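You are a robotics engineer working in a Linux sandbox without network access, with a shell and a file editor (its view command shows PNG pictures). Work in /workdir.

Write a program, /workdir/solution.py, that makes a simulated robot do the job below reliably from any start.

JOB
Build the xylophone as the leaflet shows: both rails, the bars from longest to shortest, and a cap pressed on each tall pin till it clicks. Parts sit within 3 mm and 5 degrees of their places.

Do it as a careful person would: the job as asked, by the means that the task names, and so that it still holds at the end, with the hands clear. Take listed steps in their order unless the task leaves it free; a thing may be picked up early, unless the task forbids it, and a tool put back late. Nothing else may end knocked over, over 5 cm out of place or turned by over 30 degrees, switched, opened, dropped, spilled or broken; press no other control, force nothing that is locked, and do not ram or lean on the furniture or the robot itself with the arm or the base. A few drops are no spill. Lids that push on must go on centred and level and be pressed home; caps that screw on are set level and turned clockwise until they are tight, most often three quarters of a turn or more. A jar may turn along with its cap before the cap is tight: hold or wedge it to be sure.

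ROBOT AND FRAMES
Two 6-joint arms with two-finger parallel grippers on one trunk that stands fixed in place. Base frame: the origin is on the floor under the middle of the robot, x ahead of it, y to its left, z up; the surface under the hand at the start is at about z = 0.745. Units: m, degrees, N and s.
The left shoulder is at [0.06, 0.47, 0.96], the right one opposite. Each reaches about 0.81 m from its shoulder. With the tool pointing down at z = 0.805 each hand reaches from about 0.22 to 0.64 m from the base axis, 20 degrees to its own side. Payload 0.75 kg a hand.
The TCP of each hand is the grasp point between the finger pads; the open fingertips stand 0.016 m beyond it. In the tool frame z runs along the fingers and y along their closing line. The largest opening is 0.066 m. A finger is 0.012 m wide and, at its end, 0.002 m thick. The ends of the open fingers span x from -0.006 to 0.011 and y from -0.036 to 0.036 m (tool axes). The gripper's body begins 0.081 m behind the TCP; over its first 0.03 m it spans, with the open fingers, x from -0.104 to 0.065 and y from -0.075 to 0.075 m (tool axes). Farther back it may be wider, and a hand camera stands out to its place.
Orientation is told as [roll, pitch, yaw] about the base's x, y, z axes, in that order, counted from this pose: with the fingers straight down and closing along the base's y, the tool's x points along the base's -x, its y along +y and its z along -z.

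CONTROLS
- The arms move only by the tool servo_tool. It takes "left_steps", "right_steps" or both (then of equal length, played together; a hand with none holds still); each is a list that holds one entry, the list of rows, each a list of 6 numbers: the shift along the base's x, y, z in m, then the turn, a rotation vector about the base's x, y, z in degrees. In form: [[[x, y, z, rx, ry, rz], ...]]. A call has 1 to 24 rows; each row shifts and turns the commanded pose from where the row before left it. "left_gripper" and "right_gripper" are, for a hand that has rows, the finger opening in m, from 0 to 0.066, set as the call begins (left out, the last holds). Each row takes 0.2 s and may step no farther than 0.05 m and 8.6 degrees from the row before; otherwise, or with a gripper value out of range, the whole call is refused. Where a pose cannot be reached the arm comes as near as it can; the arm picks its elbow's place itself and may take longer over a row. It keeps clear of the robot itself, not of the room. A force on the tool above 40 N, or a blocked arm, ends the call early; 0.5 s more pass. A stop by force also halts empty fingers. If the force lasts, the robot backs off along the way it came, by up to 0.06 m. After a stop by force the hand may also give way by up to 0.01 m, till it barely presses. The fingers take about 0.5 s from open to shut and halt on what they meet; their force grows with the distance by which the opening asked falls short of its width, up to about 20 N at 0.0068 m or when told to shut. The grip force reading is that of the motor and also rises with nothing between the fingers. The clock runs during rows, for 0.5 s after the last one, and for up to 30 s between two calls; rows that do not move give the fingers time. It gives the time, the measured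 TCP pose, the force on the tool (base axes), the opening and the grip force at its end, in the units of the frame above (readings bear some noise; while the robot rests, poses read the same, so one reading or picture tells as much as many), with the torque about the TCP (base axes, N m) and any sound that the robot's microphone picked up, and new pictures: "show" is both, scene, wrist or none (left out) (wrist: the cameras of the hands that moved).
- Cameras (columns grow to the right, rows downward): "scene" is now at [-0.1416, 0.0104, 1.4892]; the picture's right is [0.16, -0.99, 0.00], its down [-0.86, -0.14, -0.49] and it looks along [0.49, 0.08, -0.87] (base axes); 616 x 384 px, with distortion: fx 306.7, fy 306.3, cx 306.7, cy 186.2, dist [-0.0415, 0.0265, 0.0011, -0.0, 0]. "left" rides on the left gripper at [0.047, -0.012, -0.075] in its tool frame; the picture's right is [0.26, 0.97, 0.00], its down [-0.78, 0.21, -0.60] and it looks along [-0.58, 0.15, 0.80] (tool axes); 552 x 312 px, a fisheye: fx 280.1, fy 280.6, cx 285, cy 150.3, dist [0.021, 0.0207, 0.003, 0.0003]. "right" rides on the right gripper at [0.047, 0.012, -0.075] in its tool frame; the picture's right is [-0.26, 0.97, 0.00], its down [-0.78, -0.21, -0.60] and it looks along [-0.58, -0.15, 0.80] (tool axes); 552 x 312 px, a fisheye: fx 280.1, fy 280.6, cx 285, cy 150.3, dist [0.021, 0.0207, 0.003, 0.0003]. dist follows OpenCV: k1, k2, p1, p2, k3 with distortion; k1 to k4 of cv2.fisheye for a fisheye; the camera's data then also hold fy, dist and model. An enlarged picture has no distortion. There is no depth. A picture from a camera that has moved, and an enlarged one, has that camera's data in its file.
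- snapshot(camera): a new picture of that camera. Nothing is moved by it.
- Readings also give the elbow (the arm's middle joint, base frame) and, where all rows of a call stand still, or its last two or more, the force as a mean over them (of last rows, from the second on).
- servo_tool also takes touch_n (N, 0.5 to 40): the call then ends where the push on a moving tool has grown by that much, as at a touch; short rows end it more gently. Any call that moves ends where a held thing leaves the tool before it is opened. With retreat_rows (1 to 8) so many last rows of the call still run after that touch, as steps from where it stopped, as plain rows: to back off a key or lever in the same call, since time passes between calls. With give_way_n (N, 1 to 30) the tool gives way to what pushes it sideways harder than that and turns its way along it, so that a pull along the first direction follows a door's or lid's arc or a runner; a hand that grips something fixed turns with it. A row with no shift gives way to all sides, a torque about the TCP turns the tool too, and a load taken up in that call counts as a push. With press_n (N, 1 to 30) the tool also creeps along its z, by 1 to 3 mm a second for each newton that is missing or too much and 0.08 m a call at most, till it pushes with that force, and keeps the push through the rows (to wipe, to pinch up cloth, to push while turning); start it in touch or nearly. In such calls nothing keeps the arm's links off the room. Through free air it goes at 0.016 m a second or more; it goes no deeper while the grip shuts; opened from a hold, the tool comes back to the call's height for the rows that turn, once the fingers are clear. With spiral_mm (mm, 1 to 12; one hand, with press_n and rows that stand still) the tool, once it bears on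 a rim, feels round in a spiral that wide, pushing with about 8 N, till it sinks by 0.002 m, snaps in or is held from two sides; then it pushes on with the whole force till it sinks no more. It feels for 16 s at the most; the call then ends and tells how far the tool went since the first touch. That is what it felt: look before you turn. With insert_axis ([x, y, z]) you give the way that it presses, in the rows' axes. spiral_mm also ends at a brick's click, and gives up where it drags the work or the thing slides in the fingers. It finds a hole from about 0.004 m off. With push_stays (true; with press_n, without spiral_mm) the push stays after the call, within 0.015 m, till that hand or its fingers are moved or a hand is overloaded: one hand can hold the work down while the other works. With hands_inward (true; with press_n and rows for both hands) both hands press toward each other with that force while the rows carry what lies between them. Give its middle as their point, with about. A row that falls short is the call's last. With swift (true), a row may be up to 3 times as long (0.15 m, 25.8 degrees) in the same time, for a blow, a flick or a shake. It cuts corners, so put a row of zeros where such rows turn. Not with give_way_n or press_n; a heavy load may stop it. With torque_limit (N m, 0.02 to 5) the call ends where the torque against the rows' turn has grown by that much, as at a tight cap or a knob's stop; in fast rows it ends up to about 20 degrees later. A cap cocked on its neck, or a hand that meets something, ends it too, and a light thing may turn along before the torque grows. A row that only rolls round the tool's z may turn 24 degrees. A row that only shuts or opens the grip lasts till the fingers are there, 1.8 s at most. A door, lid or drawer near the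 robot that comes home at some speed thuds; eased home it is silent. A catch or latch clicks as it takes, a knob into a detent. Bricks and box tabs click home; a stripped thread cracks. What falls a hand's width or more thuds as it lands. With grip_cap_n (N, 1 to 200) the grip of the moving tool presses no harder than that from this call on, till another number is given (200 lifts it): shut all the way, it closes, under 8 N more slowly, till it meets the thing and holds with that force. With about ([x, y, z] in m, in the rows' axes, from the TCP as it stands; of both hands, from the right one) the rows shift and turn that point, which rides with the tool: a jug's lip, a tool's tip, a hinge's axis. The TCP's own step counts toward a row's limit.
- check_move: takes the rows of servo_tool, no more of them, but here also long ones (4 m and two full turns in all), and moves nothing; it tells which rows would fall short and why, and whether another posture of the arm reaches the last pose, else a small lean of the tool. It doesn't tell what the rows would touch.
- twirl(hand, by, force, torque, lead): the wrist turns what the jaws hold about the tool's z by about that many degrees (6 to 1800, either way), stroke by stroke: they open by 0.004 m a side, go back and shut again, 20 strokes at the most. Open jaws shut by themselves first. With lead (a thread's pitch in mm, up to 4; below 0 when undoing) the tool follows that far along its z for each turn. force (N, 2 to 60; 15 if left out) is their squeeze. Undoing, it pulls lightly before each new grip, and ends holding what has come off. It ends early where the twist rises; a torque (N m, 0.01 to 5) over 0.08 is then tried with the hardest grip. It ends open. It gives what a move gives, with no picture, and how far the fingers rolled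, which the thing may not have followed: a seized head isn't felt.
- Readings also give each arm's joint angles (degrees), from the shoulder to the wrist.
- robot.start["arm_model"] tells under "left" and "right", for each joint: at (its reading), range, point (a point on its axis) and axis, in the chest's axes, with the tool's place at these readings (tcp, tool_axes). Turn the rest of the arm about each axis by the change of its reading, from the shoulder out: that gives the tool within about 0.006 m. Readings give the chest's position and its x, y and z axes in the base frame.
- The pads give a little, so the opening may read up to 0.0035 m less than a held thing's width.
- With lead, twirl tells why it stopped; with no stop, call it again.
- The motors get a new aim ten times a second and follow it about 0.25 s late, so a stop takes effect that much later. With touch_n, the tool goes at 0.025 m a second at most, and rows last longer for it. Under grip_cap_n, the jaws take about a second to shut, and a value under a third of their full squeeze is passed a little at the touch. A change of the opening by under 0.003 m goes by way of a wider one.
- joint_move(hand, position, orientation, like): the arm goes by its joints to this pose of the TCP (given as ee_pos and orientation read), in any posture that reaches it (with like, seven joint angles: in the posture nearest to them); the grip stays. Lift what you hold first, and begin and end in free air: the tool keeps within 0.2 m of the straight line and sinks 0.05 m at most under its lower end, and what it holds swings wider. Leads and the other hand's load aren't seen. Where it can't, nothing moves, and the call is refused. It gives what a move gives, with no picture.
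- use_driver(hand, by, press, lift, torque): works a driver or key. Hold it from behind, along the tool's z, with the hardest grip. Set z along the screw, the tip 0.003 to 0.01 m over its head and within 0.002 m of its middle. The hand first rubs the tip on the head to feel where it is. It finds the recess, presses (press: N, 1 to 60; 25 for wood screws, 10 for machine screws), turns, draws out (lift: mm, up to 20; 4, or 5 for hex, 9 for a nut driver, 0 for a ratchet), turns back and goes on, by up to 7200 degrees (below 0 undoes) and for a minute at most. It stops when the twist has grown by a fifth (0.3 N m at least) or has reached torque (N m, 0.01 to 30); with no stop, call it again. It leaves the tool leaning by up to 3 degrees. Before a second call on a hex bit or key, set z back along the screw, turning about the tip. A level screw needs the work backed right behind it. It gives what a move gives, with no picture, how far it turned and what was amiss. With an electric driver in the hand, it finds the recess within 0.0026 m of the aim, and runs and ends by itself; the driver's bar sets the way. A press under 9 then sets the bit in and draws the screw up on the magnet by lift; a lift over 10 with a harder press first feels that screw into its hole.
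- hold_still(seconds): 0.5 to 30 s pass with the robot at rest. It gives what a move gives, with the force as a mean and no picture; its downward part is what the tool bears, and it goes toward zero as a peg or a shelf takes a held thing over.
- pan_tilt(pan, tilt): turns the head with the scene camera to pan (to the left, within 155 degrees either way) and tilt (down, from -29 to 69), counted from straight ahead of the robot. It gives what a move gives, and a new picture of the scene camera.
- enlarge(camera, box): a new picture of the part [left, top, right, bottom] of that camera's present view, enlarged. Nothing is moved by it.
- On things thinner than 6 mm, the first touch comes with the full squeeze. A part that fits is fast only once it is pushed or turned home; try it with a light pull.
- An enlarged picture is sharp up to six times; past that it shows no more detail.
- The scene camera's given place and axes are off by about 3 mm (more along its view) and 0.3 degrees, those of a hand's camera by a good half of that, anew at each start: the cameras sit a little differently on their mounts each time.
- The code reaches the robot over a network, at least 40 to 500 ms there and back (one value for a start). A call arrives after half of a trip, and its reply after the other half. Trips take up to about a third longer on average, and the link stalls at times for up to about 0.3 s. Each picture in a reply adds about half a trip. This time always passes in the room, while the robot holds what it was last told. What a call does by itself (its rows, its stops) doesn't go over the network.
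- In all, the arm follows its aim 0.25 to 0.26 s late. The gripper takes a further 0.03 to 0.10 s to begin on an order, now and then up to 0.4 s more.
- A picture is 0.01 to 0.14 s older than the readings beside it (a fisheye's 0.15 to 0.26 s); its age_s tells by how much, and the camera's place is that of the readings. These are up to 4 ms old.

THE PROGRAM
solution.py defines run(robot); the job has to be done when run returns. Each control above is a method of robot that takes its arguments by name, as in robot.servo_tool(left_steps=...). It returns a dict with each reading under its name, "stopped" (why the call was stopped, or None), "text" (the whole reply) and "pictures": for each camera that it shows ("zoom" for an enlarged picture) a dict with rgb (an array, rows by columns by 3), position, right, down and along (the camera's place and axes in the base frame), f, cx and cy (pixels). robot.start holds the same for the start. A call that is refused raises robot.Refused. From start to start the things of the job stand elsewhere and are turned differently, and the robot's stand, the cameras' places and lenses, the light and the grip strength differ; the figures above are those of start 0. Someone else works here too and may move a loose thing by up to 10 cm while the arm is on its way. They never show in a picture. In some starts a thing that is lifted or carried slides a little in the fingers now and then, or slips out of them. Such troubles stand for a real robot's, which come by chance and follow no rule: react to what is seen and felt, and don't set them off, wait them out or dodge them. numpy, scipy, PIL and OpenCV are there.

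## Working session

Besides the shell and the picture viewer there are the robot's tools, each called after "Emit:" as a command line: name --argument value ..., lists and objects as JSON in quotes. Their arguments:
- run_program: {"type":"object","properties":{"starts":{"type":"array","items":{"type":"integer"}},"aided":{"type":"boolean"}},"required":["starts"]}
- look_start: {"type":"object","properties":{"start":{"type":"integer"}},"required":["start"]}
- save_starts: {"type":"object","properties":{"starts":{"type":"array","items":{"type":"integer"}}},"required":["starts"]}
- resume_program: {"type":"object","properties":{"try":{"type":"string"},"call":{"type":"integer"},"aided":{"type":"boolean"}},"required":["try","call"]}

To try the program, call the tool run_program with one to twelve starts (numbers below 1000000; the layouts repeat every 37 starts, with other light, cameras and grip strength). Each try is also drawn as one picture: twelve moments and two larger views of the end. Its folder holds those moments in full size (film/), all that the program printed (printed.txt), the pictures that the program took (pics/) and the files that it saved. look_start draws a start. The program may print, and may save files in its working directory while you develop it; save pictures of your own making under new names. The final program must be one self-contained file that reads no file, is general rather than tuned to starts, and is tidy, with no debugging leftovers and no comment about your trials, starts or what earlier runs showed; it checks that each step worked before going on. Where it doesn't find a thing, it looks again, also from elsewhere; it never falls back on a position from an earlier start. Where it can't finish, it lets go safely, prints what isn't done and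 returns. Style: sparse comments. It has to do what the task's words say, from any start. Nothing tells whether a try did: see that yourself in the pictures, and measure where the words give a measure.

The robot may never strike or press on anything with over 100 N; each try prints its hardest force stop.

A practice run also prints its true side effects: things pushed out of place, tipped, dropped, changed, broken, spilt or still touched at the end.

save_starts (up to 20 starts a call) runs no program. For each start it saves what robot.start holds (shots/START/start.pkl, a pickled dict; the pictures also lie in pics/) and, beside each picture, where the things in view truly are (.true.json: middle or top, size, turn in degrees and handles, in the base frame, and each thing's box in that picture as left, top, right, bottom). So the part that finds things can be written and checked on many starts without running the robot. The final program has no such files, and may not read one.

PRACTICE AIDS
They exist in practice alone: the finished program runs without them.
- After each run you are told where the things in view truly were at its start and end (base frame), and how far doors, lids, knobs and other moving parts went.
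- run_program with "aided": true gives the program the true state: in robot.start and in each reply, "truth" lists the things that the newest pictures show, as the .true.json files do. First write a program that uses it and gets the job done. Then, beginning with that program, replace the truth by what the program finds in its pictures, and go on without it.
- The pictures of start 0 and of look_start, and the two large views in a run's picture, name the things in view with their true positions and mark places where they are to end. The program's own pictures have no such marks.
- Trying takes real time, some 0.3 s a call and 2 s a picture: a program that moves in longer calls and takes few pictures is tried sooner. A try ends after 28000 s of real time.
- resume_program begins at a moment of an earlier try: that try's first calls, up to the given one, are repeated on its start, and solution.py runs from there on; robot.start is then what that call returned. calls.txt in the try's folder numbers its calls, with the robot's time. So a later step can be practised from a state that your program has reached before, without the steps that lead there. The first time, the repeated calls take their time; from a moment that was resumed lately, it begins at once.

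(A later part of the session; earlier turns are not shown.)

```bash
cd /workdir && cat src/f_survey.py src/g_plan.py
```

```text
# ---------------------------------------------------------------- finding the parts

RIM = 3.5 * MM
SHARP = 1400.0
SHEET = np.array([-1200, -350]), (2400, 750)


def stitch(tiles):
    corner, size = SHEET
    sheet = np.zeros((size[1], size[0], 3), np.uint8)
    for tile in tiles:
        k = SHARP / tile["f"]
        M = np.c_[k * np.eye(2), -k * np.array([tile["cx"], tile["cy"]]) - corner]
        cv2.warpAffine(np.ascontiguousarray(tile["rgb"][..., :3]), M, size, sheet, cv2.INTER_LINEAR, cv2.BORDER_TRANSPARENT)
    return View({**tiles[-1], "rgb": sheet, "f": SHARP, "cx": -corner[0], "cy": -corner[1]})


def panorama(robot, tilt):
    """One sharp picture of the whole table, pieced together from enlarged ones of the head camera."""
    pic = robot.pan_tilt(pan=0, tilt=tilt)["pictures"]["scene"]
    size, tiles = np.array(pic["rgb"].shape[1::-1]), []
    for v in (-160, 205):
        for u in (-885, -295, 295, 885):
            d = np.array([u, v]) / SHARP
            middle = np.array([pic["cx"], pic["cy"]]) + pic["f"] * d * np.polyval([*pic["dist"][1::-1], 1], d @ d)
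            box = np.clip(middle + np.array([[-0.5], [0.5]]) * size * pic["f"] / SHARP, 0, size)
            tiles.append(robot.enlarge(camera="scene", box=[int(round(b)) for b in box.ravel()])["pictures"]["zoom"])
    return stitch(tiles)


def opened(mask, radius):
    return cv2.morphologyEx(mask.astype(np.uint8), cv2.MORPH_OPEN, disc(radius))


def blobs(mask, least):
    """The places of the cells of each connected patch larger than least (m2), the largest first."""
    count, labels, stats, _ = cv2.connectedComponentsWithStats(mask.astype(np.uint8))
    order = sorted(range(1, count), key=lambda k: -stats[k, 4])
    return [np.argwhere(labels == k) * CELL + CORNER for k in order if stats[k, 4] * CELL ** 2 > least]


def rectangle(P):
    """Middle, heading of the long side, length and width of the smallest rectangle round the points."""
    middle, (a, b), angle = cv2.minAreaRect(P.astype(np.float32))
    return np.array(middle), angle * DEG + (np.pi / 2 if a < b else 0), max(a, b), min(a, b)


def strip(P, width):
    """The strip of that width that holds most points: its middle, heading, length and which points."""
    best = (-1,)
    for yaw in np.arange(180) * DEG:
        v = P @ [-np.sin(yaw), np.cos(yaw)]
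        k = int(width / MM)
        counts = np.convolve(np.bincount(((v - v.min()) / MM).astype(int)), np.r_[np.ones(k), -np.ones(4)])
        if counts.max() > best[0]:
            best = (counts.max(), yaw, v, v.min() + (counts.argmax() + 1 - k / 2) * MM)
    _, yaw, v, level = best
    held = np.abs(v - level) < width / 2
    along, across = np.array([np.cos(yaw), np.sin(yaw)]), np.array([-np.sin(yaw), np.cos(yaw)])
    u = P[np.abs(v - level) < width / 3] @ along if np.any(np.abs(v - level) < width / 3) else P[held] @ along
    return along * (u.min() + u.max()) / 2 + across * v[held].mean(), yaw, np.ptp(u), np.abs(v - level) < 0.8 * width


def resting(part, T, ground):
    """T lowered and tipped till the part lies on the ground."""
    corners = apply(T, part.body) - T[:3, 3]
    P = corners[np.argsort(corners[:, 2])[:len(corners) // 2]]
    P = np.vstack([P, (P[:, None] + P[None]).reshape(-1, 3) / 2])
    middle = P.mean(0)
    heights = ground.height(P + T[:3, 3], 0)
    plane = linprog([1, 0, 0], -np.c_[np.ones(len(P)), (P - middle)[:, :2]], -heights, bounds=[(0, 2), (-0.9, 0.9), (-0.9, 0.9)]).x
    R = rot(np.cross(EZ, unit([-plane[1], -plane[2], 1])))
    return pose([*(T[:2, 3] + middle[:2]), plane[0]]) @ pose(-R @ middle, R @ T[:3, :3])


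class Search:
    """Looks for parts in one picture, through maps of it as seen from above."""

    def __init__(self, view):
        self.view = view
        self.taken = view.hidden.copy()

    def above(self, img, z):
        at = np.moveaxis(np.indices(CELLS), 0, -1) * CELL + CORNER
        uv = self.view.project(np.dstack([at, np.full(CELLS, z)]))
        near = self.view.inside(uv) & (at[..., 0] > 0.2) & (at[..., 0] < 0.8)
        return self.view.sample(img, uv) * near.reshape(CELLS + (1,) * (img.ndim - 2))

    def free(self, mask, z):
        return self.above((mask * (cv2.dilate(self.taken, np.ones((7, 7))) == 0)).astype(np.float32), z) > 0.5

    def take(self, T, shapes):
        for _, V in shapes:
            self.view.paint(self.taken, apply(inv(self.view.T) @ T, V))

    def lay(self, T, shapes, sigma, reach=(14, 9, 5, 3, 2)):
        fit = fit_pose(self.view, inv(self.view.T) @ T, shapes, sigma, reach)
        fit.T = self.view.T @ fit.C
        return fit

    def lifted(self, xy, z, new_z):
        """The point seen at xy on the level z, if it lies on the level new_z instead."""
        return self.view.on_plane(self.view.project(np.r_[xy, z]), new_z)

    def mat(self):
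        """The pose and size of the mat's felt."""
        colours = np.dstack(tints(self.above(self.view.img, MAT)))
        (x0, y0), (x1, y1) = cells(np.array([[0.33, -0.35], [0.6, 0.35]]))
        inner = colours[x0:x1, y0:y1].reshape(-1, 3)
        usual = np.median(inner[inner[:, 0] <= np.percentile(inner[:, 0], 40)], 0)
        mask = opened(np.linalg.norm((colours - usual) / [0.02, 0.028, 0.9], axis=2) < 1, 4 * MM)
        patches = blobs(mask, 0.02)
        if not patches:
            raise Trouble("the mat is not in sight")
        middle, yaw, length, depth = rectangle(patches[0])
        T, size = flat([*middle, MAT], wrap(2 * yaw - np.pi) / 2), np.array([depth, length])
        C = inv(self.view.T) @ T
        X, _, uv, weight, _ = find_edges(self.view, C, outline(self.view, C, felt_shapes(size)), 9)
        seen, sides = apply(inv(T), self.view.on_plane(uv, MAT)), np.outer([-0.5, 0.5], size)
        for (end, axis), side in np.ndenumerate(sides.copy()):
            on = (weight > 0.3) & (np.abs(X[:, axis] - side) < 0.1 * MM)
            sides[end, axis] = np.median(seen[on, axis]) if on.sum() > 8 else side
        return T @ pose([*sides.mean(0), 0]), sides[1] - sides[0]

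    def base(self, mat, size, shapes):
        rg, warm, _ = tints(self.above(self.view.img, MAT + BASE_H))
        on_mat = np.zeros(CELLS, np.float32)
        raise_to(on_mat, apply(mat, block(0, 0, 0, 0, *size - 0.015)))
        wood = cv2.morphologyEx(((warm > 0.035) * (on_mat > 0)).astype(np.uint8), cv2.MORPH_CLOSE, disc(4 * MM))
        fits = []
        for P in blobs(opened(wood, 0.035), 0.02):
            middle, yaw, _, _ = rectangle(P)
            for turn in (-90, 90, -93, 93, -87, 87):
                T = flat([*middle, MAT], yaw + turn * DEG)
                fits.append(self.lay(T, shapes, [0.02, 0.02, 0.02, 0.1 * DEG, 0.1 * DEG, 0.1], (24, 14, 9, 5, 3, 2)))
        return max(fits, key=Fit.worth, default=None)

    def lying(self, part, middle, z, R, ground):
        """Fits a part that was seen about middle on the level z, turned like R, in each way that it may rest there."""
        half = min(part.size[2], RAIL_H) / 2
        at = lambda floor: pose(self.lifted(middle, z, floor + half) - R[:, 2] * half, R)
        under = apply(at(MAT), part.body)
        floors = np.unique(ground.height(np.vstack([under + d for d in ring(0, 0, 0, 0.008, 4)]), 0).round(3))
        starts = [(at(floor), 0) for floor in floors[:4]]
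        if len(floors) > 1:
            across = np.cross(EZ, R[:, 0]) * 0.005
            rests = [shifted(resting(part, shifted(at((floors[0] + floors[-1]) / 2), k * across), ground), -k * across) for k in (-2, -1, 0, 1, 2)]
            rests += [turned(at(floors[0] + 0.008), roll * DEG * R[:, 0], at(floors[0] + 0.008 + half)[:3, 3]) for roll in (-35, 35)]
            starts += [(T, 1) for T in rests if T[2, :3] @ R[2] < 0.999]
        fits = []
        for T, tipped in starts:
            upright = np.abs(R[2, 1:]) > 0.5
            sigma = np.r_[0.01, np.where(upright, (0.5 + 2 * tipped) * MM, 0.01), (1 + 14 * tipped) * DEG, np.where(upright, 0.1, 0.3 * DEG)]
            for reach in ((14, 9, 5), (7, 4, 3, 2)):
                fit = self.lay(T, part.shapes, sigma, reach)
                level = pose(fit.T[:3, 3], rot(EZ * wrap(heading(fit.T[:3, 0]) - heading(R[:, 0]))) @ R)
                rest = resting(part, level, ground)
                T = turned(fit.T, tipped * (rest[2, 0] - fit.T[2, 0]) * np.cross(R[:, 0], EZ), fit.T[:3, 3])
            fit.doubt = abs(rest[2, 3] - fit.T[2, 3]) / 0.05 + abs(rest[2, 0] - fit.T[2, 0]) / 3
            fits.append(fit)
        return max(fits, key=Fit.worth)

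    def rails(self, rails, ground):
        rg, warm, lum = tints(self.view.img)
        z = MAT + RAIL_H
        mat = np.median(self.above(lum, MAT)[np.abs(ground.z - MAT) < MM])
        for mask in (rg < -0.11, (warm > 0.27) & (rg < 0.15)):
            P = np.argwhere(self.free(mask, z)) * CELL + CORNER
            for _ in range(3):
                if len(P) < 12 or all(rail.T is not None for rail in rails):
                    break
                middle, yaw, _, held = strip(P, 0.016)
                P = P[~held]
                fits = []
                for roll in (0, np.pi / 2, -np.pi / 2):
                    R = rot(EZ * yaw) @ rot(EX * roll)
                    centre = self.lifted(middle, z, MAT + 0.009 + 0.011 * R[2, 2]) - 0.011 * R[:, 2]
                    wood = self.view.sample(lum, self.view.project(centre + np.outer(np.arange(-2, 3) * PITCH, R[:, 0]))[None])
                    rail = rails[int(np.median(wood) < mat)]
                    if rail.T is None:
                        fits.append((self.lying(rail, centre[:2], centre[2], R, ground), rail))
                fit, rail = max(fits, key=lambda pair: pair[0].worth(), default=(None, None))
                if fit and fit.good(0.5, 80):
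                    rail.T = fit.T
                    self.take(rail.T, rail.shapes)

    def bars(self, bars, ground):
        z, found = MAT + BAR_H / 2, []
        for P in blobs(opened(self.free(tints(self.view.img)[0] > 0.2, z), 4 * MM), 0.001):
            while len(P) * CELL ** 2 > 0.001 and bars:
                middle, yaw, length, held = strip(P, 0.032)
                P = P[~held]
                near = [bar for bar in bars if abs(bar.size[0] - length) < 0.035]
                fits = {bar: self.lying(bar, middle, z, rot(EZ * yaw), ground) for bar in near}
                if any(fit.good(0.45, 30) for fit in fits.values()):
                    found.append(fits)
        worth = np.array([[fits[bar].worth() if bar in fits else 0 for bar in bars] for fits in found]).reshape(len(found), len(bars))
        for row, column in zip(*linear_sum_assignment(-worth)):
            if worth[row, column] > 0:
                bars[column].T = found[row][bars[column]].T
                self.take(bars[column].T, bars[column].shapes)

    def caps(self, ground, allowed):
        """The middles of the dark lumps that have a cap's size, the plainest first."""
        z = MAT + 0.002
        rg, warm, lum = tints(cv2.blur(self.above(self.view.img, z), (2, 2)))
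        core = cv2.dilate(lum, disc(4 * MM))
        steps = np.round(ring(0, 0, 0, 0.016)[:, :2] / CELL).astype(int)
        around = np.sort([np.roll(lum, step, (0, 1)) for step in steps], axis=0)[5]
        plain = (np.abs(cv2.blur(rg, (4, 4))) < 0.06) & (cv2.erode(lum, disc(0.02)) > np.log(13))
        score = (around - core) * plain * allowed * self.free(np.ones(self.taken.shape), z)
        out = []
        while score.max() > 0.45 and len(out) < 14:
            peak = np.unravel_index(score.argmax(), CELLS)
            near = np.linalg.norm(np.moveaxis(np.indices(CELLS), 0, -1) - peak, axis=2) * CELL
            lump = (near < 0.012) & (lum < (core[peak] + around[peak]) / 2)
            middle = np.argwhere(lump).mean(0) * CELL + CORNER
            floor = max(ground.height(self.lifted(middle, z, level + CAP_R), near) for level, near in ((MAT, 0), (TABLE, 0.004)))
            out.append(self.lifted(middle, z, floor + CAP_R))
            score[near < 0.018] = 0
        return out


class Table:
    """What is known of the kit: where its parts lie and which are fitted."""

    def __init__(self):
        self.base = Part("base", "the base", base_shapes(), (0.147, 0.36, BASE_H))
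        self.rails = [Part("rail", f"the {wood} rail", rail_shapes(wood), (RAIL_L, RAIL_W, PAD_TOP)) for wood in WOODS]
        self.bars = [Part("bar", f"bar {i + 1}", bar_shapes(i), (BAR_L[i], BAR_W, BAR_H)) for i in range(8)]
        self.seats = dict(zip(self.rails + self.bars, [*map(rail_place, WOODS), *map(bar_place, range(8))]))
        self.caps, self.ghosts = [], []
        self.floor = bare_floor()
        self.mat = self.mat_size = self.allowed = None
        self.head_error = np.zeros(3)

    def parts(self):
        return [part for part in [self.base] + self.rails + self.bars + self.caps if part.T is not None]

    def loose(self):
        return [part for part in self.parts()[1:] if part.on is None]

    def ground(self, *without):
        return Ground(self.floor, [part for part in self.parts() if part not in without])

    def to_come(self):
        """Stand-ins for the rails and bars that are still to be fitted, in their seats."""
        return [Part(part.kind, part.name, part.shapes, part.size, self.base.T @ seat)
                for part, seat in self.seats.items() if part.on is None]

    def free_pins(self):
        taken = [cap.on[:3, 3] for cap in self.caps if cap.on is not None]
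        return [T for T in map(cap_place, range(8)) if all(np.linalg.norm(T[:3, 3] - p) > 0.01 for p in taken)]

    def seats_for(self, part):
        """A part's seat; for a cap, the free pin at its own end of the row."""
        if part.kind != "cap":
            return [self.seats[part]]
        return [self.free_pins()[0 if part.T[1, 3] > 0 else -1]]

    def move_base(self, T):
        self.base.T = flat([*T[:2, 3], MAT], heading(T[:3, 0]))
        for part in self.rails + self.bars + self.caps:
            if part.on is not None:
                part.T = self.base.T @ part.on

    def assembly(self, bars="red"):
        """The shapes of the base and of what is fitted to it, the lowest first."""
        out = base_shapes([wood for wood, rail in zip(WOODS, self.rails) if rail.on is None])
        for rail in self.rails:
            out += [] if rail.on is None else moved(rail.on, rail.shapes)
        for i, bar in enumerate(self.bars):
            if bar.on is not None:
                out += [(bars, apply(bar.on, bar.shapes[0][1])), ("brass", apply(cap_place(i), pin_tip()))]
        for cap in self.caps:
            out += [] if cap.on is None else moved(cap.on, cap.shapes)
        return out

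    def scenery(self, but=None):
        loose = [shape for part in self.loose() if part is not but for shape in moved(part.T, part.shapes)]
        return moved(self.mat, felt_shapes(self.mat_size)) + moved(self.base.T, self.assembly()) + loose

    def first_look(self, view):
        """Finds the mat, and the head camera's error in height from the size of the base."""
        search = Search(view)
        fit = search.base(*search.mat(), self.assembly())
        if not (fit and fit.good(0.5, 60)):
            raise Trouble("the base is not in sight")
        self.head_error = view.T[:3, 2] * (MAT - fit.T[2, 3]) / view.T[2, 2]
        view.T = shifted(view.told, self.head_error)
        self.mat, self.mat_size = search.mat()
        depth, length = self.mat_size + 2 * RIM
        raise_to(self.floor, apply(self.mat, block(0, 0, 0, 0, depth, length)))
        # The leaflet leans back behind the mat.
        for h in np.arange(0.01, 0.3, 0.01):
            raise_to(self.floor, apply(self.mat, block(depth / 2 + 0.24 + h / 2, 0, 0, 0, 0.4, 0.52)) + EZ * (h - MAT + TABLE))
        self.allowed = np.zeros(CELLS, np.float32)
        raise_to(self.allowed, apply(self.mat, block(0.02, 0, 0, 0, depth + 0.17, length + 0.44)))
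        self.allowed = (self.allowed > 0) & (self.floor < TABLE + 0.035)

    def look(self, view, whole=True):
        """Finds the parts in a picture. In one of the whole table, what is not where it was is looked for anew."""
        search = Search(view)
        if whole:
            known = self.base.T is not None
            fit = search.lay(self.base.T, self.assembly(), [0.005, 0.005, MM, 0.1 * DEG, 0.1 * DEG, DEG]) if known else None
            if not (fit and fit.good(0.6, 60)):
                fit = search.base(self.mat, self.mat_size, self.assembly())
            if not (fit and fit.good(0.5, 60)):
                raise Trouble("the base is not in sight")
            self.move_base(fit.T)
        search.take(self.base.T, self.assembly())
        for part in self.loose():
            if whole and (part.kind == "cap" or not search.lay(part.T, part.shapes, [2 * MM] * 3 + [DEG] * 3, (5, 3, 2)).good(0.72)):
                part.T = None
            else:
                search.take(part.T, part.shapes)
        search.rails(self.rails, self.ground())
        search.bars([bar for bar in self.bars if bar.T is None], self.ground(*self.bars))
        self.caps = [cap for cap in self.caps if cap.T is not None]
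        for middle in search.caps(self.ground(), self.allowed):
            if all(np.linalg.norm(middle - ghost) > 0.012 for ghost in self.ghosts):
                self.caps.append(new_cap(pose(middle - EZ * CAP_H / 2)))


# ---------------------------------------------------------------- choosing grips

HOVER = 0.035
NEVER = 1e3
# Tool poses in the part's axes before and after the fingers have squared it up, its width, and the room it needs.
GRIP = np.dtype([("open", float, (4, 4)), ("shut", float, (4, 4)), ("width", float), ("span", float), ("cost", float), ("fits", bool)])


class Move:
    """One carry: the arm, its grip on the part, and the part's poses before and after."""

    def __init__(self, arm, part, grip, gap, start, end, cost):
        self.arm, self.part, self.grip, self.gap = arm, part, grip, gap
        self.start, self.end, self.cost = start, end, cost
        self.seat = self.settled = None
        self.skewed = False


def grip_at(point, azimuth, lean, back=0.0):
    R = lean_rotation(azimuth, lean)
    return pose(point - R @ (PAD + EZ * back), R)


def view_cost(lean):
    """Leaning by about 30 degrees puts the hand's camera right over the fingertips."""
    return np.abs(lean - 30 * DEG) / (12 * DEG) + 2 * (lean < 0)


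def grips(part, skewed):
    """The ways to hold a part; skewed ones serve only to fetch it from an awkward place."""
    out = []
    if part.kind == "cap":
        ways = [(lean, 0) for lean in np.r_[-42:45:3, 51:310:3]] + list(product(range(-42, 45, 7), (-2.5, 2.5)))
        for lean, aside in ways:
            G = grip_at(np.array([aside * MM, 0, CAP_H / 2]), 0, lean * DEG, (3.2 if lean < 45 else 2.2) * MM)
            cost = view_cost(lean * DEG) * (lean < 45) + abs(aside)
            out.append((G, G, 2 * CAP_R, 2 * CAP_R + 0.004 * skewed, cost, lean < 45 and not aside))
    elif part.kind == "rail" and part.tilt() > 50 * DEG:
        z = max(part.points[:, 2].max() - 0.009, 0.0275)
        for u, lean in product(PIN_U[3:5], np.r_[50:70:4, -66:-46:4] * DEG):
            G = grip_at(np.array([u, 0, z]), np.pi / 2, lean)
            out.append((G, G, 4.5 * MM, 4.5 * MM, 0, False))
    else:
        rail, width = part.kind == "rail", part.size[1]
        spots = np.arange(-0.156, 0.16, 0.013) if rail else np.linspace(-1, 1, 11) * (part.size[0] / 2 - 0.012 - 0.008 * skewed)
        leans = [-35, 10, 28, 34, 39] if skewed else [-35, -20, 0, 10, 18, 25, 30, 34, 38, 41]
        skews = product((0, -12, 12, -24, 24, -34, 34), (0, -8, 8)) if skewed else [(0, 0)]
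        for (twist, roll), u, lean, extra in product(skews, spots, np.array(leans) * DEG, (0, 2.5 * MM, 4.5 * MM)):
            tip = np.array([u, 0, 2.5 * MM + extra])
            G = grip_at(tip + EZ * 4.8 * MM * (np.cos(lean) + abs(np.sin(lean))), 0, lean)
            fits = not skewed and (not rail or 0.085 < abs(u) < 0.12)
            lever = abs(u) / 0.03 if not rail else max(abs(u) - 0.1, 0) / 0.02
            span = (width + 0.022 * abs(np.sin(twist * DEG))) / np.cos(twist * DEG)
            cost = view_cost(lean) + lever + extra / 0.002 + abs(twist) / 4 + abs(roll) / 3
            out.append((turned(turned(G, EZ * twist * DEG, tip), EX * roll * DEG, tip), G, width, span, cost, fits))
    return np.array(out, GRIP)


def gripped(arm):
    """Where the held part is, by the joints' readings."""
    return arm.tool() @ arm.held


def approach(T):
    """The way up from a grip at T that keeps between the fingers."""
    return unit(EZ - T[2, 1] * T[:3, 1])


class Planner:
    """Finds the next carry for a part: to its seat if one grip serves there and here, else to a better spot."""

    def __init__(self, table, arms, part, skewed=False, later=False):
        self.table, self.arms, self.part = table, arms, part
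        self.others = table.ground(part)
        self.finished = Ground(self.others.z, table.to_come())
        self.others = self.finished if later else self.others
        self.grips = grips(part, skewed)
        self.turns = np.array([flat([0, 0, 0], a) for a in np.arange(0, 360, 10 if part.kind == "cap" else 180) * DEG])
        self.here = self.picks(part.T, self.grips, Ground(self.others.z, [part]))

    def rate(self, arm, T, grips, state, ground):
        """For each grip, with the part at T: the cost, the part's pose among its equal ones, and the opening."""
        equal = T @ self.turns
        poses = equal[:, None] @ grips[state]
        cost = np.zeros(poses.shape[:2])
        for lift in (0, HOVER):
            q = arm.joints(shifted(poses, EZ * lift))
            slack = np.minimum(q - LOW, HIGH - q) - SPARE
            cost += (ramp(slack, 7 * DEG, 0) ** 2).sum(-1) * 1.5 + NEVER * (slack.min(-1) < 0)
        if self.part.kind == "cap":
            cost += NEVER * (np.abs(poses[..., 2, 1]) > 0.1) + (poses[..., 2, 0] < 0) * 0.5
        good = (cost < NEVER) & (poses[..., 2, 2] < -0.6)
        gaps = np.broadcast_to(grips["span" if state == "open" else "width"], cost.shape) + 0.005
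        fingers = finger_points(0)
        apart = np.sign(fingers[:, 1:2].reshape(2, -1).mean(1)).repeat(len(fingers) // 2)[:, None] * EY / 2
        body = ground.room(spread(poses[good], BODY), 0.006)
        bare, tight, roomy, wide = (self.others.room(spread(poses[good], fingers + apart * (gaps[good] + extra)[:, None, None]), near) > 0.5 * MM
                                    for extra, near in ((0, 0), (0, 0.002), (0, 0.004), (0.007, 0.002)))
        cost[good] += NEVER * ((body < 0.003) | ~bare) + 3 * ramp(body, 0.012, 0.003) + 7 * ~tight + 1.5 * ~roomy + 1.5 * ~wide
        cost[~good] = NEVER
        gaps[good] += 0.007 * wide
        best, each = cost.argmin(0), np.arange(len(grips))
        return cost[best, each], equal[best], gaps[best, each]

    def picks(self, T, grips, ground):
        """For each arm the cheapest grips on the part at T, with their costs, poses and openings."""
        out = {}
        for arm in self.arms:
            cost, starts, gaps = self.rate(arm, T, grips, "open", ground)
            cost = cost + grips["cost"]
            keep = [k for k in np.argsort(cost)[:150] if cost[k] < NEVER]
            if keep:
                out[arm] = grips[keep], cost[keep], starts[keep], gaps[keep]
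        return out

    def carry(self, T, picks, fit):
        """The cheapest move that leaves the part at T."""
        moves = []
        for arm, (grips, cost, starts, gaps) in picks.items():
            there, ends, _ = self.rate(arm, T, grips, "shut", self.others)
            total = cost + there + NEVER * (fit & ~grips["fits"])
            k = total.argmin()
            moves.append(Move(arm, self.part, grips[k], gaps[k], starts[k], ends[k], total[k]))
        return min((move for move in moves if move.cost < NEVER), key=lambda move: move.cost, default=None)

    def to_seat(self, seats, picks):
        moves = []
        for seat in seats:
            move = self.carry(self.table.base.T @ seat, picks, True)
            if move:
                move.seat = inv(self.table.base.T) @ move.end
                moves.append(move)
        return min(moves, key=lambda move: move.cost, default=None)

    def spots(self, R):
        """Free level places for the part turned like R, those in front of the base first."""
        table = self.table
        x, y = np.meshgrid(np.arange(-0.15, 0.151, 0.02), np.arange(-0.36, 0.361, 0.03))
        at = apply(table.mat, np.c_[x.ravel(), y.ravel(), 0 * x.ravel()])
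        at = at[np.argsort(np.linalg.norm((at - apply(table.base.T, -0.15 * EX)) * [1, 0.7, 0], axis=1))]
        body = self.part.body @ R.T
        under = at[:, None] + body - body.mean(0)
        high = self.finished.height(under, 0.024 if self.part.kind == "cap" else 0.012).max(1)
        low = self.others.height(at[:, None] + 0.7 * (body - body.mean(0)), 0).min(1)
        level = (high - low < MM) & (np.abs(low - MAT) < MM)
        return [pose(np.r_[p[:2] - body.mean(0)[:2], z - body[:, 2].min() + MM], R) for p, z in zip(at[level], high[level])]

    def stances(self):
        """Turns in which to let the part go and those that it then falls into, the most wanted first."""
        part = self.part
        if part.kind == "cap":
            wanted = [(0, 0)] if part.tilt() < 45 * DEG else [(20, 0)] if part.tilt() < 135 * DEG else [(110, 90)]
            return [(rot(EZ * yaw) @ rot(EY * a * DEG), rot(EZ * yaw) @ rot(EY * b * DEG))
                    for a, b in wanted for yaw in np.arange(0, 360, 30 if a else 360) * DEG]
        tilts = (-22, 22) if part.kind == "rail" and part.tilt() > 50 * DEG else (0,)
        return [(rot(EZ * yaw) @ rot(EX * a * DEG), rot(EZ * yaw)) for a in tilts for yaw in np.arange(0, 180, 15) * DEG]

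    def to_spot(self, seats):
        """A move to a free spot: best one from which the part can be fitted, else one that turns it or brings it in."""
        part, found, middle = self.part, [], apply(self.table.base.T, -0.15 * EX)
        upright = Part(part.kind, part.name, part.shapes, part.size, pose())
        square = grips(upright, False)
        places = [(rank, T, R) for loose, R in self.stances() for rank, T in list(enumerate(self.spots(loose)))[:90:3]]
        for rank, T, R in sorted(places, key=lambda place: place[0]):
            if not self.here or len(found) > 40 or (rank > 8 and any(move.cost < 50 for move in found)):
                break
            move = self.carry(T, self.here, False)
            if not move:
                continue
            centre = apply(T, EZ * part.size[2] / 2)
            move.settled = pose([*centre[:2] - R[:2, 2] * part.size[2] / 2, self.others.height(centre, 0) - (part.body @ R.T)[:, 2].min()], R)
            after = R[2, 2] > 0.9 and self.to_seat(seats, self.picks(move.settled, square, self.others))
            far, was = (np.linalg.norm((p - middle)[:2]) for p in (centre, part.middle()))
            move.cost += (after.cost if after else 100) + 20 * far
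            if after or far < was - 0.05 or R[2, 2] > part.T[2, 2] + 0.05:
                found.append(move)
        return min(found, key=lambda move: move.cost, default=None)


    def least(self):
        return min((cost[0] for _, cost, _, _ in self.here.values()), default=NEVER)

    def to_ground(self, arm):
        """The move that lays down what the arm holds, as level as it can."""
        G, T = inv(arm.held), gripped(arm)
        picks = {arm: (np.array([(G, G, arm.width, arm.width, 0, False)], GRIP), np.zeros(1), [T], [arm.gap])}
        for R in [loose for loose, _ in self.stances()] + [rot(EZ * yaw * DEG) @ T[:3, :3] for yaw in (0, 45, -45, 90, -90)]:
            for spot in self.spots(R)[:60:4]:
                move = self.carry(spot, picks, False)
                if move:
                    return move
        return None


def plan(table, arms, part, seats, park=False):
    """The next move for a part, to one of the seats unless it is only to be parked."""
    planner = Planner(table, arms, part)
    direct = None if park else planner.to_seat(seats, planner.here)
    if direct and direct.cost < 9:
        return direct
    staged = planner.to_spot(seats)
    if direct and not (staged and staged.cost + 3 < direct.cost):
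        return direct
    if staged and (part.kind != "cap" or planner.least() < 7):
        return staged
    if part.kind == "cap" and part.tilt() > 0.1:
        part.T = pose(part.middle() - EZ * CAP_H / 2)
    elif staged:
        return staged
    move = Planner(table, arms, part, skewed=True).to_spot(seats)
    if move:
        move.skewed = True
    return move


def in_the_way(table, arms, part):
    """Whether a loose part lies on the base, or where the finished kit would bar the way to it."""
    kit, body = Ground(table.floor * 0, [table.base] + table.to_come()), apply(part.T, part.body)
    if kit.height(body, 0.002).any():
        return True
    return kit.height(body, 0.08).any() and Planner(table, arms, part, later=True).least() > max(7, Planner(table, arms, part).least() + 2)


def seat_in_reach(table, arms, part):
    planner = Planner(table, arms, part)
    usual = grips(Part(part.kind, part.name, part.shapes, part.size, pose()), False)
    return bool(planner.picks(table.base.T @ table.seats[part], usual[usual["fits"]], planner.others))
```

```bash
cd /workdir && cat src/h_job.py
```

```text
# ---------------------------------------------------------------- looking with a hand's camera

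def spans(mm, degrees):
    return np.r_[np.broadcast_to(mm, 3) * MM, np.broadcast_to(degrees, 3) * DEG]


def held_cover(arm):
    return [apply(inv(arm.eye) @ arm.held, V) for _, V in arm.part.shapes] if arm.part else []


def orient(table, arm, view, coarse=False):
    """Corrects the arm's readings by how the known things lie in its picture."""
    F = pose(view.on_plane([view.w / 2, view.h * 0.4], MAT))
    shapes, C, cover = moved(inv(F), table.scenery(arm.part)), inv(view.T) @ F, held_cover(arm)
    if coarse:
        C = aim(view, C, shapes, 12 * DEG, np.array([0, -2.5, 2.5, -5, 5]) * DEG, cover)
    fit = fit_pose(view, C, shapes, spans(10, 3.5), (14, 10, 7, 5, 3, 2), cover)
    e = offset(view.T @ fit.C, F) * U  #DBG
    ok = fit.good(0.5, 60) and arm.learn(view, fit, F, spans([1.2, 1.2, 0.3], [0.1, 0.1, 0.4]))
    say("orient", fit.share, fit.count, e, ok, *([arm.error[:6] / DEG, arm.error[6:] / MM] if coarse else []))  #DBG
    if coarse or not ok: draw(view, "orient", (view.T @ fit.C, shapes, cover))  #DBG
    return ok


def plain(part, fit):
    """Whether the fit shows the marks that make it that part."""
    if part.kind == "rail":
        return fit.kinds.get("green", 0) > 0.55 or fit.good(0.7)
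    return fit.good(0.55, 12) and fit.kinds.get("hole", 1) > 0.25


def see_held(arm, view):
    """Finds how the part sits in the fingers, also if it has slid."""
    part = arm.part
    about = apply(inv(arm.held), PAD)
    sigma = spans([2, 2, 0.4], 0.5) if part.kind == "cap" else spans([3, 1, 3], [2, 5, 2])
    fit = locate(view, gripped(arm), part.shapes, about, sigma, 3 * MM)
    if not plain(part, fit):
        slid = [arm.tool() @ turned(shifted(arm.held, shift), EY * tip * DEG, PAD)
                for shift in np.array([[0, 0, 0], [7, 0, 0], [-7, 0, 0], [0, 0, 5]]) * MM for tip in (0, -10, 10, -22, 22)]
        fit = max([fit] + [locate(view, T, part.shapes, about, 2 * sigma, 5 * MM) for T in slid], key=Fit.worth)
        say("  searched for the held part")  #DBG
    say("held", fit.share, fit.count, fit.rms, fit.kinds, offset(gripped(arm) @ pose(about), fit.T @ pose(about)) * U, "gap", arm.gap / MM)  #DBG
    if not plain(part, fit):
        draw(view, "held?", (fit.T, part.shapes))  #DBG
        raise Trouble(f"{part.name} is not seen in the fingers")
    arm.held = inv(arm.tool()) @ fit.T


def see_base(table, arm, view, B, slack):
    """The base's pose near the hand, given that it is within about slack (mm) of B."""
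    about = apply(inv(B), apply(arm.tool(), PAD)) * [1, 1, 0] + EZ * 0.04
    shapes, cover = table.assembly(None), held_cover(arm)
    fit = locate(view, B, shapes, about, spans(slack, [0.25, 0.25, 0.3 * slack]), 1.5 * slack * MM, cover)
    say("base", fit.share, fit.count, fit.rms, fit.kinds, offset(B @ pose(about), fit.T @ pose(about)) * U, "sd", np.sqrt(np.diag(np.linalg.inv(fit.info + np.diag(1 / spans(slack, [0.25, 0.25, 0.3 * slack]) ** 2))))[[0, 1, 2, 5]] * U[[0, 1, 2, 5]])  #DBG
    draw(view, "base", (fit.T, shapes, cover), *([(gripped(arm), arm.part.shapes)] if arm.part else []))  #DBG
    if not fit.good(0.35, 25):
        raise Trouble("the base is not where it was")
    return fit.T


def dark_lump(view, middle):
    """The pixel in the middle of the cap-sized dark patch that lies nearest to that point."""
    uv, k = view.project(middle), 4
    radius = CAP_R * view.f / np.linalg.norm(middle - view.T[:3, 3]) / k
    lum = cv2.resize(tints(view.img)[2], None, fx=1 / k, fy=1 / k, interpolation=cv2.INTER_AREA)
    free = cv2.resize((view.hidden == 0).astype(np.float32), lum.shape[::-1], interpolation=cv2.INTER_AREA)
    r = np.linalg.norm(np.indices((2 * int(2 * radius) + 1,) * 2) - int(2 * radius), axis=0) / radius
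    means = []
    for zone in (r < 0.95, (r > 1.15) & (r < 1.5)):
        kernel = (zone / zone.sum()).astype(np.float32)
        share = cv2.filter2D(free, -1, kernel)
        means.append(np.where(share > 0.5, cv2.filter2D(lum * free, -1, kernel) / (share + 1e-6), np.nan))
    far = np.linalg.norm(np.moveaxis(np.indices(lum.shape), 0, -1)[..., ::-1] - uv / k, axis=2) / radius
    score = np.nan_to_num(means[1] - means[0]) * ramp(far, 7, 1)
    return (np.array(np.unravel_index(score.argmax(), score.shape))[::-1] + 0.5) * k - 0.5


def see_cap(view, cap, T, levels):
    """Fits a cap near T, upright, on its side or upside down, on one of the levels."""
    half = EZ * CAP_H / 2
    middle, fits = view.on_plane(dark_lump(view, apply(T, half)), apply(T, half)[2]), []
    for centre in np.vstack([middle, apply(T, half), middle + ring(0, 0, 0, 4.5 * MM, 6)]):
        for tilt, yaw in [(0, 0), (180, 0)] + [(90, yaw) for yaw in range(0, 360, 30)]:
            R = rot(EZ * yaw * DEG) @ rot(EY * tilt * DEG)
            fit = locate(view, pose(centre - R @ half, R), cap.shapes, half, spans(8, [12 if tilt == 90 else 0.1, 0.1, 0.1]), 2.5 * MM)
            if tilt != 90:
                face = [view.project(apply(fit.T, half) + half + ring(0, 0, 0, r * MM))[None] for r in (1, 4.5)]
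                hole, rim = (np.median(tints(view.sample(view.img, uv))[2]) for uv in face)
                fit.doubt = float((rim - hole > 0.45) != (tilt == 180))
            fits.append(fit)
            if tilt != 90 and fit.worth() > 0.85:
                break
        fit = max(fits, key=Fit.worth)
        if fit.worth() > 0.7:
            break
    seen = apply(fit.T, half)
    level = min(levels, key=lambda z: abs(z + CAP_R - seen[2]))
    if abs(level + CAP_R - seen[2]) < 5.5 * MM:
        fit.T = shifted(fit.T, view.on_plane(view.project(seen), level + CAP_H / 2) - seen)
    say("  cap", np.sort([f.worth() * 100 for f in fits])[::-1][:4], "tilt", np.arccos(fit.T[2, 2].clip(-1, 1)) / DEG, "level", level / MM, (seen[2] - level - CAP_H / 2) / MM)  #DBG
    fit.T = pose(fit.T[:3, 3], swing(T[:3, 2], fit.T[:3, 2]) @ T[:3, :3])
    return fit


def see_loose(table, arm, part, T):
    """The pose of a loose part that should lie at T under the hand."""
    view = arm.picture("wide" if part.kind == "cap" else "middle")
    orient(table, arm, view)
    middle = EZ * min(part.size[2], RAIL_H) / 2
    if part.kind == "cap":
        view = arm.picture("close")
        keep("cap", view, T, arm)  #DBG
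        fit = see_cap(view, part, T, MAT + np.array([TABLE - MAT, 0, BAR_H, BASE_H, BASE_H + PAD_TOP + BAR_H]))
    else:
        fit = locate(view, T, part.shapes, middle, spans([6, 5, 4], [4, 2, 4]), 5 * MM)
        if not (fit.good(0.8) and plain(part, fit)) or part.tilt() > 5 * DEG:
            starts = [nudge(T @ pose(middle), [shift, 0, 0, roll * DEG, 0, 0]) @ pose(-middle)
                      for shift in (0, -0.008, 0.008) for roll in (0, -20, 20, -40, 40)]
            fits = [locate(view, start, part.shapes, middle, spans([8, 8, 4], [12, 4, 6]), 8 * MM) for start in starts]
            fit = max([fit] + fits, key=Fit.worth)
    say("sight", part.name, fit.share, fit.count, fit.rms, fit.kinds, offset(T, fit.T) * U)  #DBG
    draw(view, "sight " + part.name, (fit.T, part.shapes))  #DBG
    if not plain(part, fit):
        if part.kind == "cap":
            table.ghosts.append(part.middle())
        part.T = None
        raise Trouble(f"{part.name} is not where it was")
    return fit.T


# ---------------------------------------------------------------- setting a part on its pins

class Seating:
    """Threads a held part onto its pins, the first of its holes before the second."""

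    def __init__(self, table, move):
        self.table, self.arm, self.part, self.seat = table, move.arm, move.part, move.seat
        self.base = table.base.T
        if self.part.kind == "rail":
            self.holes = np.outer([1, -1], EX) * HOLE_U * np.sign(apply(inv(self.arm.held), PAD)[0])
            self.rises = np.array([1, 1]) * (DOWEL_TOP - BASE_H)
        elif self.part.kind == "bar":
            self.holes = np.outer([-1, 1], EX) * BAR_HOLE[table.bars.index(self.part)] * np.sign(self.seat[0, 0])
            self.rises = np.array([PIN_TOP["walnut"], PIN_TOP["maple"]]) - PAD_TOP
        else:
            self.holes, self.rises = np.zeros((1, 3)), np.array([PIN_TOP["walnut"] - PAD_TOP - BAR_H])

    def place(self):
        return self.base @ self.seat

    def stance(self, first, second=None):
        """The tool's pose with the holes at these heights over their seats."""
        tip = 0 if second is None else (first - second) / (self.holes[1, 0] - self.holes[0, 0])
        return self.place() @ turned(pose(EZ * first), EY * tip, self.holes[0] + EZ * first) @ inv(self.arm.held)

    def misses(self):
        """Where each hole is from its seat."""
        return apply(inv(self.place()) @ gripped(self.arm), self.holes) - self.holes

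    def look(self, lens, slack):
        view = self.arm.picture(lens)
        if self.part.kind != "cap":
            see_held(self.arm, view)
        self.base = see_base(self.table, self.arm, view, self.base, slack)
        say("  misses", self.misses().ravel() / MM)  #DBG

    def hover(self, height, within):
        arm = self.arm
        e = arm.settle(self.stance(height), apply(arm.held, self.holes[:1]), within, tries=4)
        say("  hover", e / MM, self.misses().ravel() / MM)  #DBG

    def thread(self, depth):
        """Lowers the part, stirring under a light load while it hangs above that depth."""
        arm, T = self.arm, self.stance(0)
        arm.line(T, step=3 * MM, loaded=True)
        say("  thread", self.misses().ravel() / MM)  #DBG
        for radius in np.array([0, 1.2, 2, 3]) * MM:
            if self.misses()[0, 2] < depth:
                return True
            path = [shifted(T, d) for d in ring(0, 0, 0, radius, 8 if radius else 1)] + [T]
            arm.drive([arm.joints(P) for P in path], loaded=True, load=arm.bearing(2.0))
            say("  stir", radius / MM, self.misses().ravel() / MM)  #DBG
        return self.misses()[0, 2] < depth

    def sway(self, reach):
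        """Swings the second hole to and fro about the first while tipping it down."""
        arm, high = self.arm, self.misses()[1, 2]
        pivot, length = apply(self.place(), self.holes[0]), 2 * abs(self.holes[0, 0])
        swings = [0, 0.35, 0.7, 1, 0.7, 0.35, 0, -0.35, -0.7, -1, -0.7, -0.35, 0, 0]
        path = [turned(self.stance(0, h), EZ * t * reach / length, pivot)
                for t, h in zip(swings, np.linspace(high - 4 * MM, -2 * MM, len(swings)))]
        arm.drive([arm.joints(P) for P in path], loaded=True)
        say("  sway", reach / MM, self.misses().ravel() / MM)  #DBG

    def back_off(self):
        for extra in np.array([6, 14, 24]) * MM:
            if self.misses()[:, 2].min() < self.rises[0] + 2 * MM:
                self.arm.line(self.stance(self.rises[0] + extra), step=4 * MM, loaded=True)
        self.arm.drive([self.arm.q])

    def two_holes(self):
        top, lens = self.rises[0], "wide" if self.part.kind == "rail" else "middle"
        for _ in range(4):
            self.hover(top + 4 * MM, 1.2 * MM)
            self.look(lens, 1.5)
            self.hover(top + 2.5 * MM, 0.9 * MM)
            for reach in np.array([2.5, 4, 5.5, 0]) * MM:
                self.thread(2 * MM)
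                self.look(lens, 1.5)
                heights = self.misses()[:, 2]
                if heights.max() < 3 * MM:
                    return
                if heights[0] > top - 2.5 * MM:
                    break
                if reach and heights[1] > self.rises[1] - 4 * MM:
                    self.sway(reach)
            self.back_off()
        raise Trouble(f"{self.part.name} does not go onto its pins")

    def check(self):
        """Looks at the part after it has been let go; gives its pose and whether that is its seat."""
        arm, part = self.arm, self.part
        view = arm.picture({"rail": "wide", "bar": "middle", "cap": "close"}[part.kind])
        sigma = spans(3, 0.1 if part.kind == "cap" else 3)
        starts = [self.stance(*heights) @ arm.held for heights in ([0], self.rises[:1] * 0.7, [0, self.rises[-1]], [self.rises[0], 0])[:2 * len(self.holes)]]
        fits = [locate(view, T, part.shapes, self.holes[0], sigma, 4 * MM) for T in starts]
        fit = max(fits, key=Fit.worth)
        off = np.abs(apply(inv(self.place()) @ fit.T, self.holes) - self.holes)
        say("check", fit.share, fit.count, fit.kinds, off.ravel() / MM)  #DBG
        draw(view, "check", (fit.T, part.shapes))  #DBG
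        if not plain(part, fit):
            part.T = None
            raise Trouble(f"{part.name} is not seen in its seat")
        return fit.T, off.max() < 5 * MM

    def beside(self):
        """The tool's pose from which its camera sees the pin past the cap."""
        T = self.stance(self.rises[0] + 5 * MM)
        return shifted(T, 0.014 * unit(T[:3, 0] * [1, 1, 0]))

    def see_pin(self):
        arm, view = self.arm, self.arm.picture("close")
        see_held(arm, view)
        R = (inv(self.base) @ gripped(arm))[:3, :3]
        self.seat = pose(self.seat[:3, 3], swing(R[:, 2], EZ) @ R)
        fit = locate(view, self.place(), [("brass", pin_tip())], 0.005 * EZ, spans([2, 2, 0.1], 0.1), 2 * MM, held_cover(arm))
        say("  pin", fit.share, fit.count, fit.rms, offset(self.place(), fit.T) * U)  #DBG
        draw(view, "pin", (fit.T, [("brass", pin_tip())]), (gripped(arm), self.part.shapes))  #DBG
        keep("pin", view, self.place(), arm)  #DBG
        if fit.good(0.5, 8):
            self.base = shifted(self.base, fit.T[:3, 3] - self.place()[:3, 3])

    def one_hole(self):
        arm, rise = self.arm, self.rises[0]
        for attempt in range(4):
            self.see_pin()
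            self.hover(rise + 3 * MM, 0.9 * MM)
            self.hover(rise + 2 * MM, 0.6 * MM)
            arm.clicked = False
            if self.thread(4 * MM):
                for force in (9, 13, 16, 20, 24, 28):
                    if not arm.clicked:
                        arm.drive([arm.joints(self.stance(0))] * 2, loaded=True, load=arm.bearing(force))
                        say("  press", force, self.misses().ravel() / MM, arm.force)  #DBG
                arm.drive([arm.q] * 2, loaded=True)
            if arm.clicked:
                return
            draw(arm.picture("close"), "no click", (gripped(arm), self.part.shapes))  #DBG
            self.back_off()
            arm.line(self.beside())
        raise Trouble("a cap does not click home")


# ---------------------------------------------------------------- the job

class Job:
    def __init__(self, robot):
        self.robot, self.table = robot, Table()
        self.arms = [Arm(robot, "left"), Arm(robot, "right")]
        self.out, self.calibrated = list(self.arms), []
        self.cleared, self.last, self.pulls = set(), None, 0

    def drive_to(self, arm, T, gap=None):
        for _ in range(3):
            way = route(arm, T, self.table.ground(arm.part))
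            if way is None:
                say("  no route")  #DBG
                above = pose([0.42, 0.2 * arm.side, 0.92], lean_rotation(-40 * DEG * arm.side, 15 * DEG))
                arm.drive(route(arm, above, self.table.ground(arm.part)) or [arm.q])
            elif arm.drive(way, gap=gap):
                say("travel", arm.name, len(way), offset(arm.tool(), T) * U)  #DBG
                return
        raise Trouble(f"the {arm.name} arm does not get there")

    def park(self, but=None):
        for arm in [arm for arm in self.out if arm is not but]:
            self.drive_to(arm, pose([0.22, 0.52 * arm.side, 1.1], DOWN))
            self.out.remove(arm)

    def travel(self, arm, T, gap=None):
        self.park(but=arm)
        self.out = [arm]
        self.drive_to(arm, T, gap)

    def survey(self):
        self.park()
        table, view = self.table, panorama(self.robot, 50)
        if table.mat is None:
            table.first_look(view)
        view.T = shifted(view.told, table.head_error)
        table.look(view)
        say("survey", len(table.loose()), "loose;", len(table.caps), "caps", [p.name for p in table.rails + table.bars if p.T is None])  #DBG
        draw(view, "survey", (pose(), table.scenery()))  #DBG

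    def calibrate(self, arm):
        """Learns the arm's errors from looks at the kit in several postures."""
        if arm in self.calibrated:
            return
        seen = 0
        for x, y, z, azimuth, lean in ((0.45, 0.08, 0.9, 0, 30), (0.47, 0.14, 0.88, -100, 25), (0.43, 0.1, 0.88, 70, 20),
                                       (0.45, 0.12, 0.93, -40, 25), (0.45, 0.2, 0.93, 30, 25)):
            self.travel(arm, pose([x, y * arm.side, z], lean_rotation(azimuth * DEG * arm.side, lean * DEG)), 0.05)
            view = arm.picture("wide")
            if not seen:
                f = arm.find_fingers(arm.picture("middle"))
                say("fingers", f.share, f.count, arm.eye[:3, 3] / MM)  #DBG
                view.T = arm.tool() @ arm.eye
            seen += orient(self.table, arm, view, coarse=True)
            if seen == 3:
                self.calibrated.append(arm)
                return
        raise Trouble(f"the {arm.name} hand's camera does not find the kit")

    def close_in(self, arm, T):
        """Lowers the open fingers to the pose T."""
        arm.line(shifted(T, approach(T) * 0.012), step=0.008)
        arm.settle(shifted(T, approach(T) * 0.010), within=MM, tries=2)
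        arm.line(T, step=0.005)
        miss = arm.settle(T, within=0.9 * MM, tries=2)
        say("  at grip", miss / MM, offset(T, arm.tool()) * U)  #DBG
        if miss > 2.5 * MM:
            raise Trouble("the fingers are stopped on their way down")

    def pick(self, move):
        """Takes the part up; False if it lies otherwise than planned."""
        arm, part, grip = move.arm, move.part, move.grip
        cap, aim_at = part.kind == "cap", move.start @ grip["open"]
        self.travel(arm, shifted(aim_at, approach(aim_at) * HOVER), move.gap)
        part.T = T = see_loose(self.table, arm, part, move.start)
        if cap and move.skewed:
            T = pose(part.middle() - EZ * CAP_H / 2, move.start[:3, :3])
        change = offset(move.start, T)
        if np.linalg.norm(change[:3]) > (0.006 if move.cost < 4 else 0.003) or np.linalg.norm(change[3:]) > 7 * DEG:
            return False
        self.close_in(arm, T @ grip["open"])
        for _ in range(2):
            arm.grip(0)
            say("  gripped", arm.gap / MM, offset(T @ grip["open"], arm.tool()) * U)  #DBG
            if -3.6 * MM < arm.gap - grip["width"] < (4 if move.skewed else 1.5) * MM:
                break
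        else:
            arm.grip(move.gap)
            raise Trouble(f"the fingers missed {part.name}")
        held = inv(arm.tool()) @ T @ grip["open"] @ inv(grip["shut"])
        arm.part, arm.width, arm.held = part, arm.gap, shifted(held, EY * (inv(grip["shut"]) - held)[1, 3] * cap)
        arm.line(shifted(arm.tool(), approach(arm.tool()) * 0.02), step=0.007)
        if not cap:
            view = arm.picture("middle")
            see_held(arm, view)
            draw(view, "held", (gripped(arm), part.shapes))  #DBG
        return True

    def release(self, arm, extra):
        gap, arm.part = arm.width + extra, None
        arm.grip(gap)
        arm.line(shifted(arm.tool(), approach(arm.tool()) * HOVER), step=0.007)

    def put_down(self, move, look=True):
        arm, part = move.arm, move.part
        self.travel(arm, shifted(move.end, EZ * 0.016) @ inv(arm.held))
        if look:
            view = arm.picture("wide")
            if part.kind != "cap":
                see_held(arm, view)
            orient(self.table, arm, view)
        arm.line(shifted(move.end, EZ * 0.004) @ inv(arm.held), step=0.005)
        arm.line(move.end @ inv(arm.held), step=0.002, loaded=True)
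        say("  put down", offset(move.end, gripped(arm)) * U)  #DBG
        self.release(arm, 0.012)
        part.T = move.settled

    def mount(self, move):
        table, arm, part = self.table, move.arm, move.part
        checkpoint(self, move)  #DBG
        seating = Seating(table, move)
        if part.kind == "cap":
            self.travel(arm, shifted(seating.beside(), EZ * 0.006))
            seating.look("wide", 4)
            seating.one_hole()
        else:
            self.travel(arm, seating.stance(seating.rises[0] + 0.016))
            seating.look("wide", 4)
            seating.two_holes()
        self.release(arm, 0.007)
        part.T, seated = seating.check()
        part.on = seating.seat if seated else None
        shift = np.linalg.norm(apply(seating.base, table.base.body) - apply(table.base.T, table.base.body), axis=1).max()
        say("  base shift", shift / MM)  #DBG
        table.move_base(seating.base if shift > 0.004 else table.base.T)

    def draw_base_in(self):
        """Pulls one end of the base a little nearer by a dowel, so that the far rail's seat comes into reach."""
        table, pull, options = self.table, -0.032 * EX, []
        for end in (-1, 1):
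            knob = new_cap(table.base.T @ pose(dowel("walnut", end)))
            for arm, (ways, cost, starts, gaps) in Planner(table, self.arms, knob).here.items():
                far = np.linalg.norm(apply(table.base.T, dowel("maple", end)) - arm.shoulder)
                options.append((far + 0.005 * cost[0], arm, starts[0] @ ways[0]["open"], gaps[0]))
        if not options or self.pulls == 2:
            raise Trouble("the base is out of reach")
        self.pulls += 1
        _, arm, T, gap = min(options, key=lambda option: option[0])
        self.calibrate(arm)
        self.travel(arm, shifted(T, EZ * HOVER), gap)
        T = see_base(table, arm, arm.picture("wide"), table.base.T, 4) @ inv(table.base.T) @ T
        self.close_in(arm, T)
        arm.grip(0)
        goal = shifted(T, pull)
        for _ in range(4):
            if apply(arm.tool(), PAD)[0] > apply(goal, PAD)[0] + 0.003:
                arm.line(goal, step=0.004)
                say("  pulled", offset(T, arm.tool()) * U, arm.gap / MM)  #DBG
        arm.drive([arm.q])
        arm.width = arm.gap
        self.release(arm, 0.012)
        self.survey()

    def let_go(self, arm):
        """Lifts the hand clear, and lays down what it holds."""
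        if arm.part is None and arm.gap < 0.01:
            arm.grip(0.014)
        if arm.tool()[2, 3] < MAT + 0.08:
            arm.line(shifted(arm.tool(), approach(arm.tool()) * 0.03), step=0.007)
        if arm.part:
            part = arm.part
            part.T = gripped(arm)
            move = Planner(self.table, [arm], part).to_ground(arm)
            if move:
                self.put_down(move, look=False)
            else:
                drop = self.table.ground(part).room(apply(part.T, part.body), 0)
                arm.line(shifted(arm.tool(), -EZ * drop), step=0.005, loaded=True)
                self.release(arm, 0.012)
            part.T = None

    def next_move(self):
        table, arms = self.table, self.arms
        due = next((part for part in table.rails + table.bars if part.on is None), None)
        if due is None:
            side = self.out[0].side if self.out else 1
            caps = sorted((cap for cap in table.loose()), key=lambda cap: (cap is not self.last, -side * cap.T[1, 3]))
            return next(filter(None, (plan(table, arms, cap, table.seats_for(cap)) for cap in caps)), None)
        if due.T is None:
            return None
        for part in table.loose():
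            if part is not due and part.T.tobytes() not in self.cleared:
                move = in_the_way(table, arms, part) and plan(table, arms, part, table.seats_for(part), park=True)
                if move:
                    return move
                self.cleared.add(part.T.tobytes())
        if due is table.rails[0] and not seat_in_reach(table, arms, due):
            self.draw_base_in()
            return self.next_move()
        return plan(table, arms, due, table.seats_for(due))

    def step(self):
        move = self.next_move()
        if move is None:
            raise Trouble("the next part is not found or not in reach")
        say("MOVE", move.part.name, describe(move))  #DBG
        self.calibrate(move.arm)
        self.last = move.part
        if self.pick(move):
            self.put_down(move) if move.seat is None else self.mount(move)

    def build(self):
        troubles, steps = 0, 0
        stale = self.table.mat is None
        while self.table.free_pins() and troubles < 6 and steps < 70:
            try:
                if stale:
                    for arm in self.out:
                        self.let_go(arm)
                    self.survey()
                    stale = False
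                checkpoint(self)  #DBG
                steps += 1
                self.step()
            except Trouble as trouble:
                say("TROUBLE", trouble)  #DBG
                troubles, stale = troubles + 1, True
        for arm in self.out:
            self.let_go(arm)
        self.park()
        say("DONE" if not self.table.free_pins() else "FAILED", "troubles", troubles, "steps", steps)  #DBG


def run(robot):
    Job(robot).build()
```

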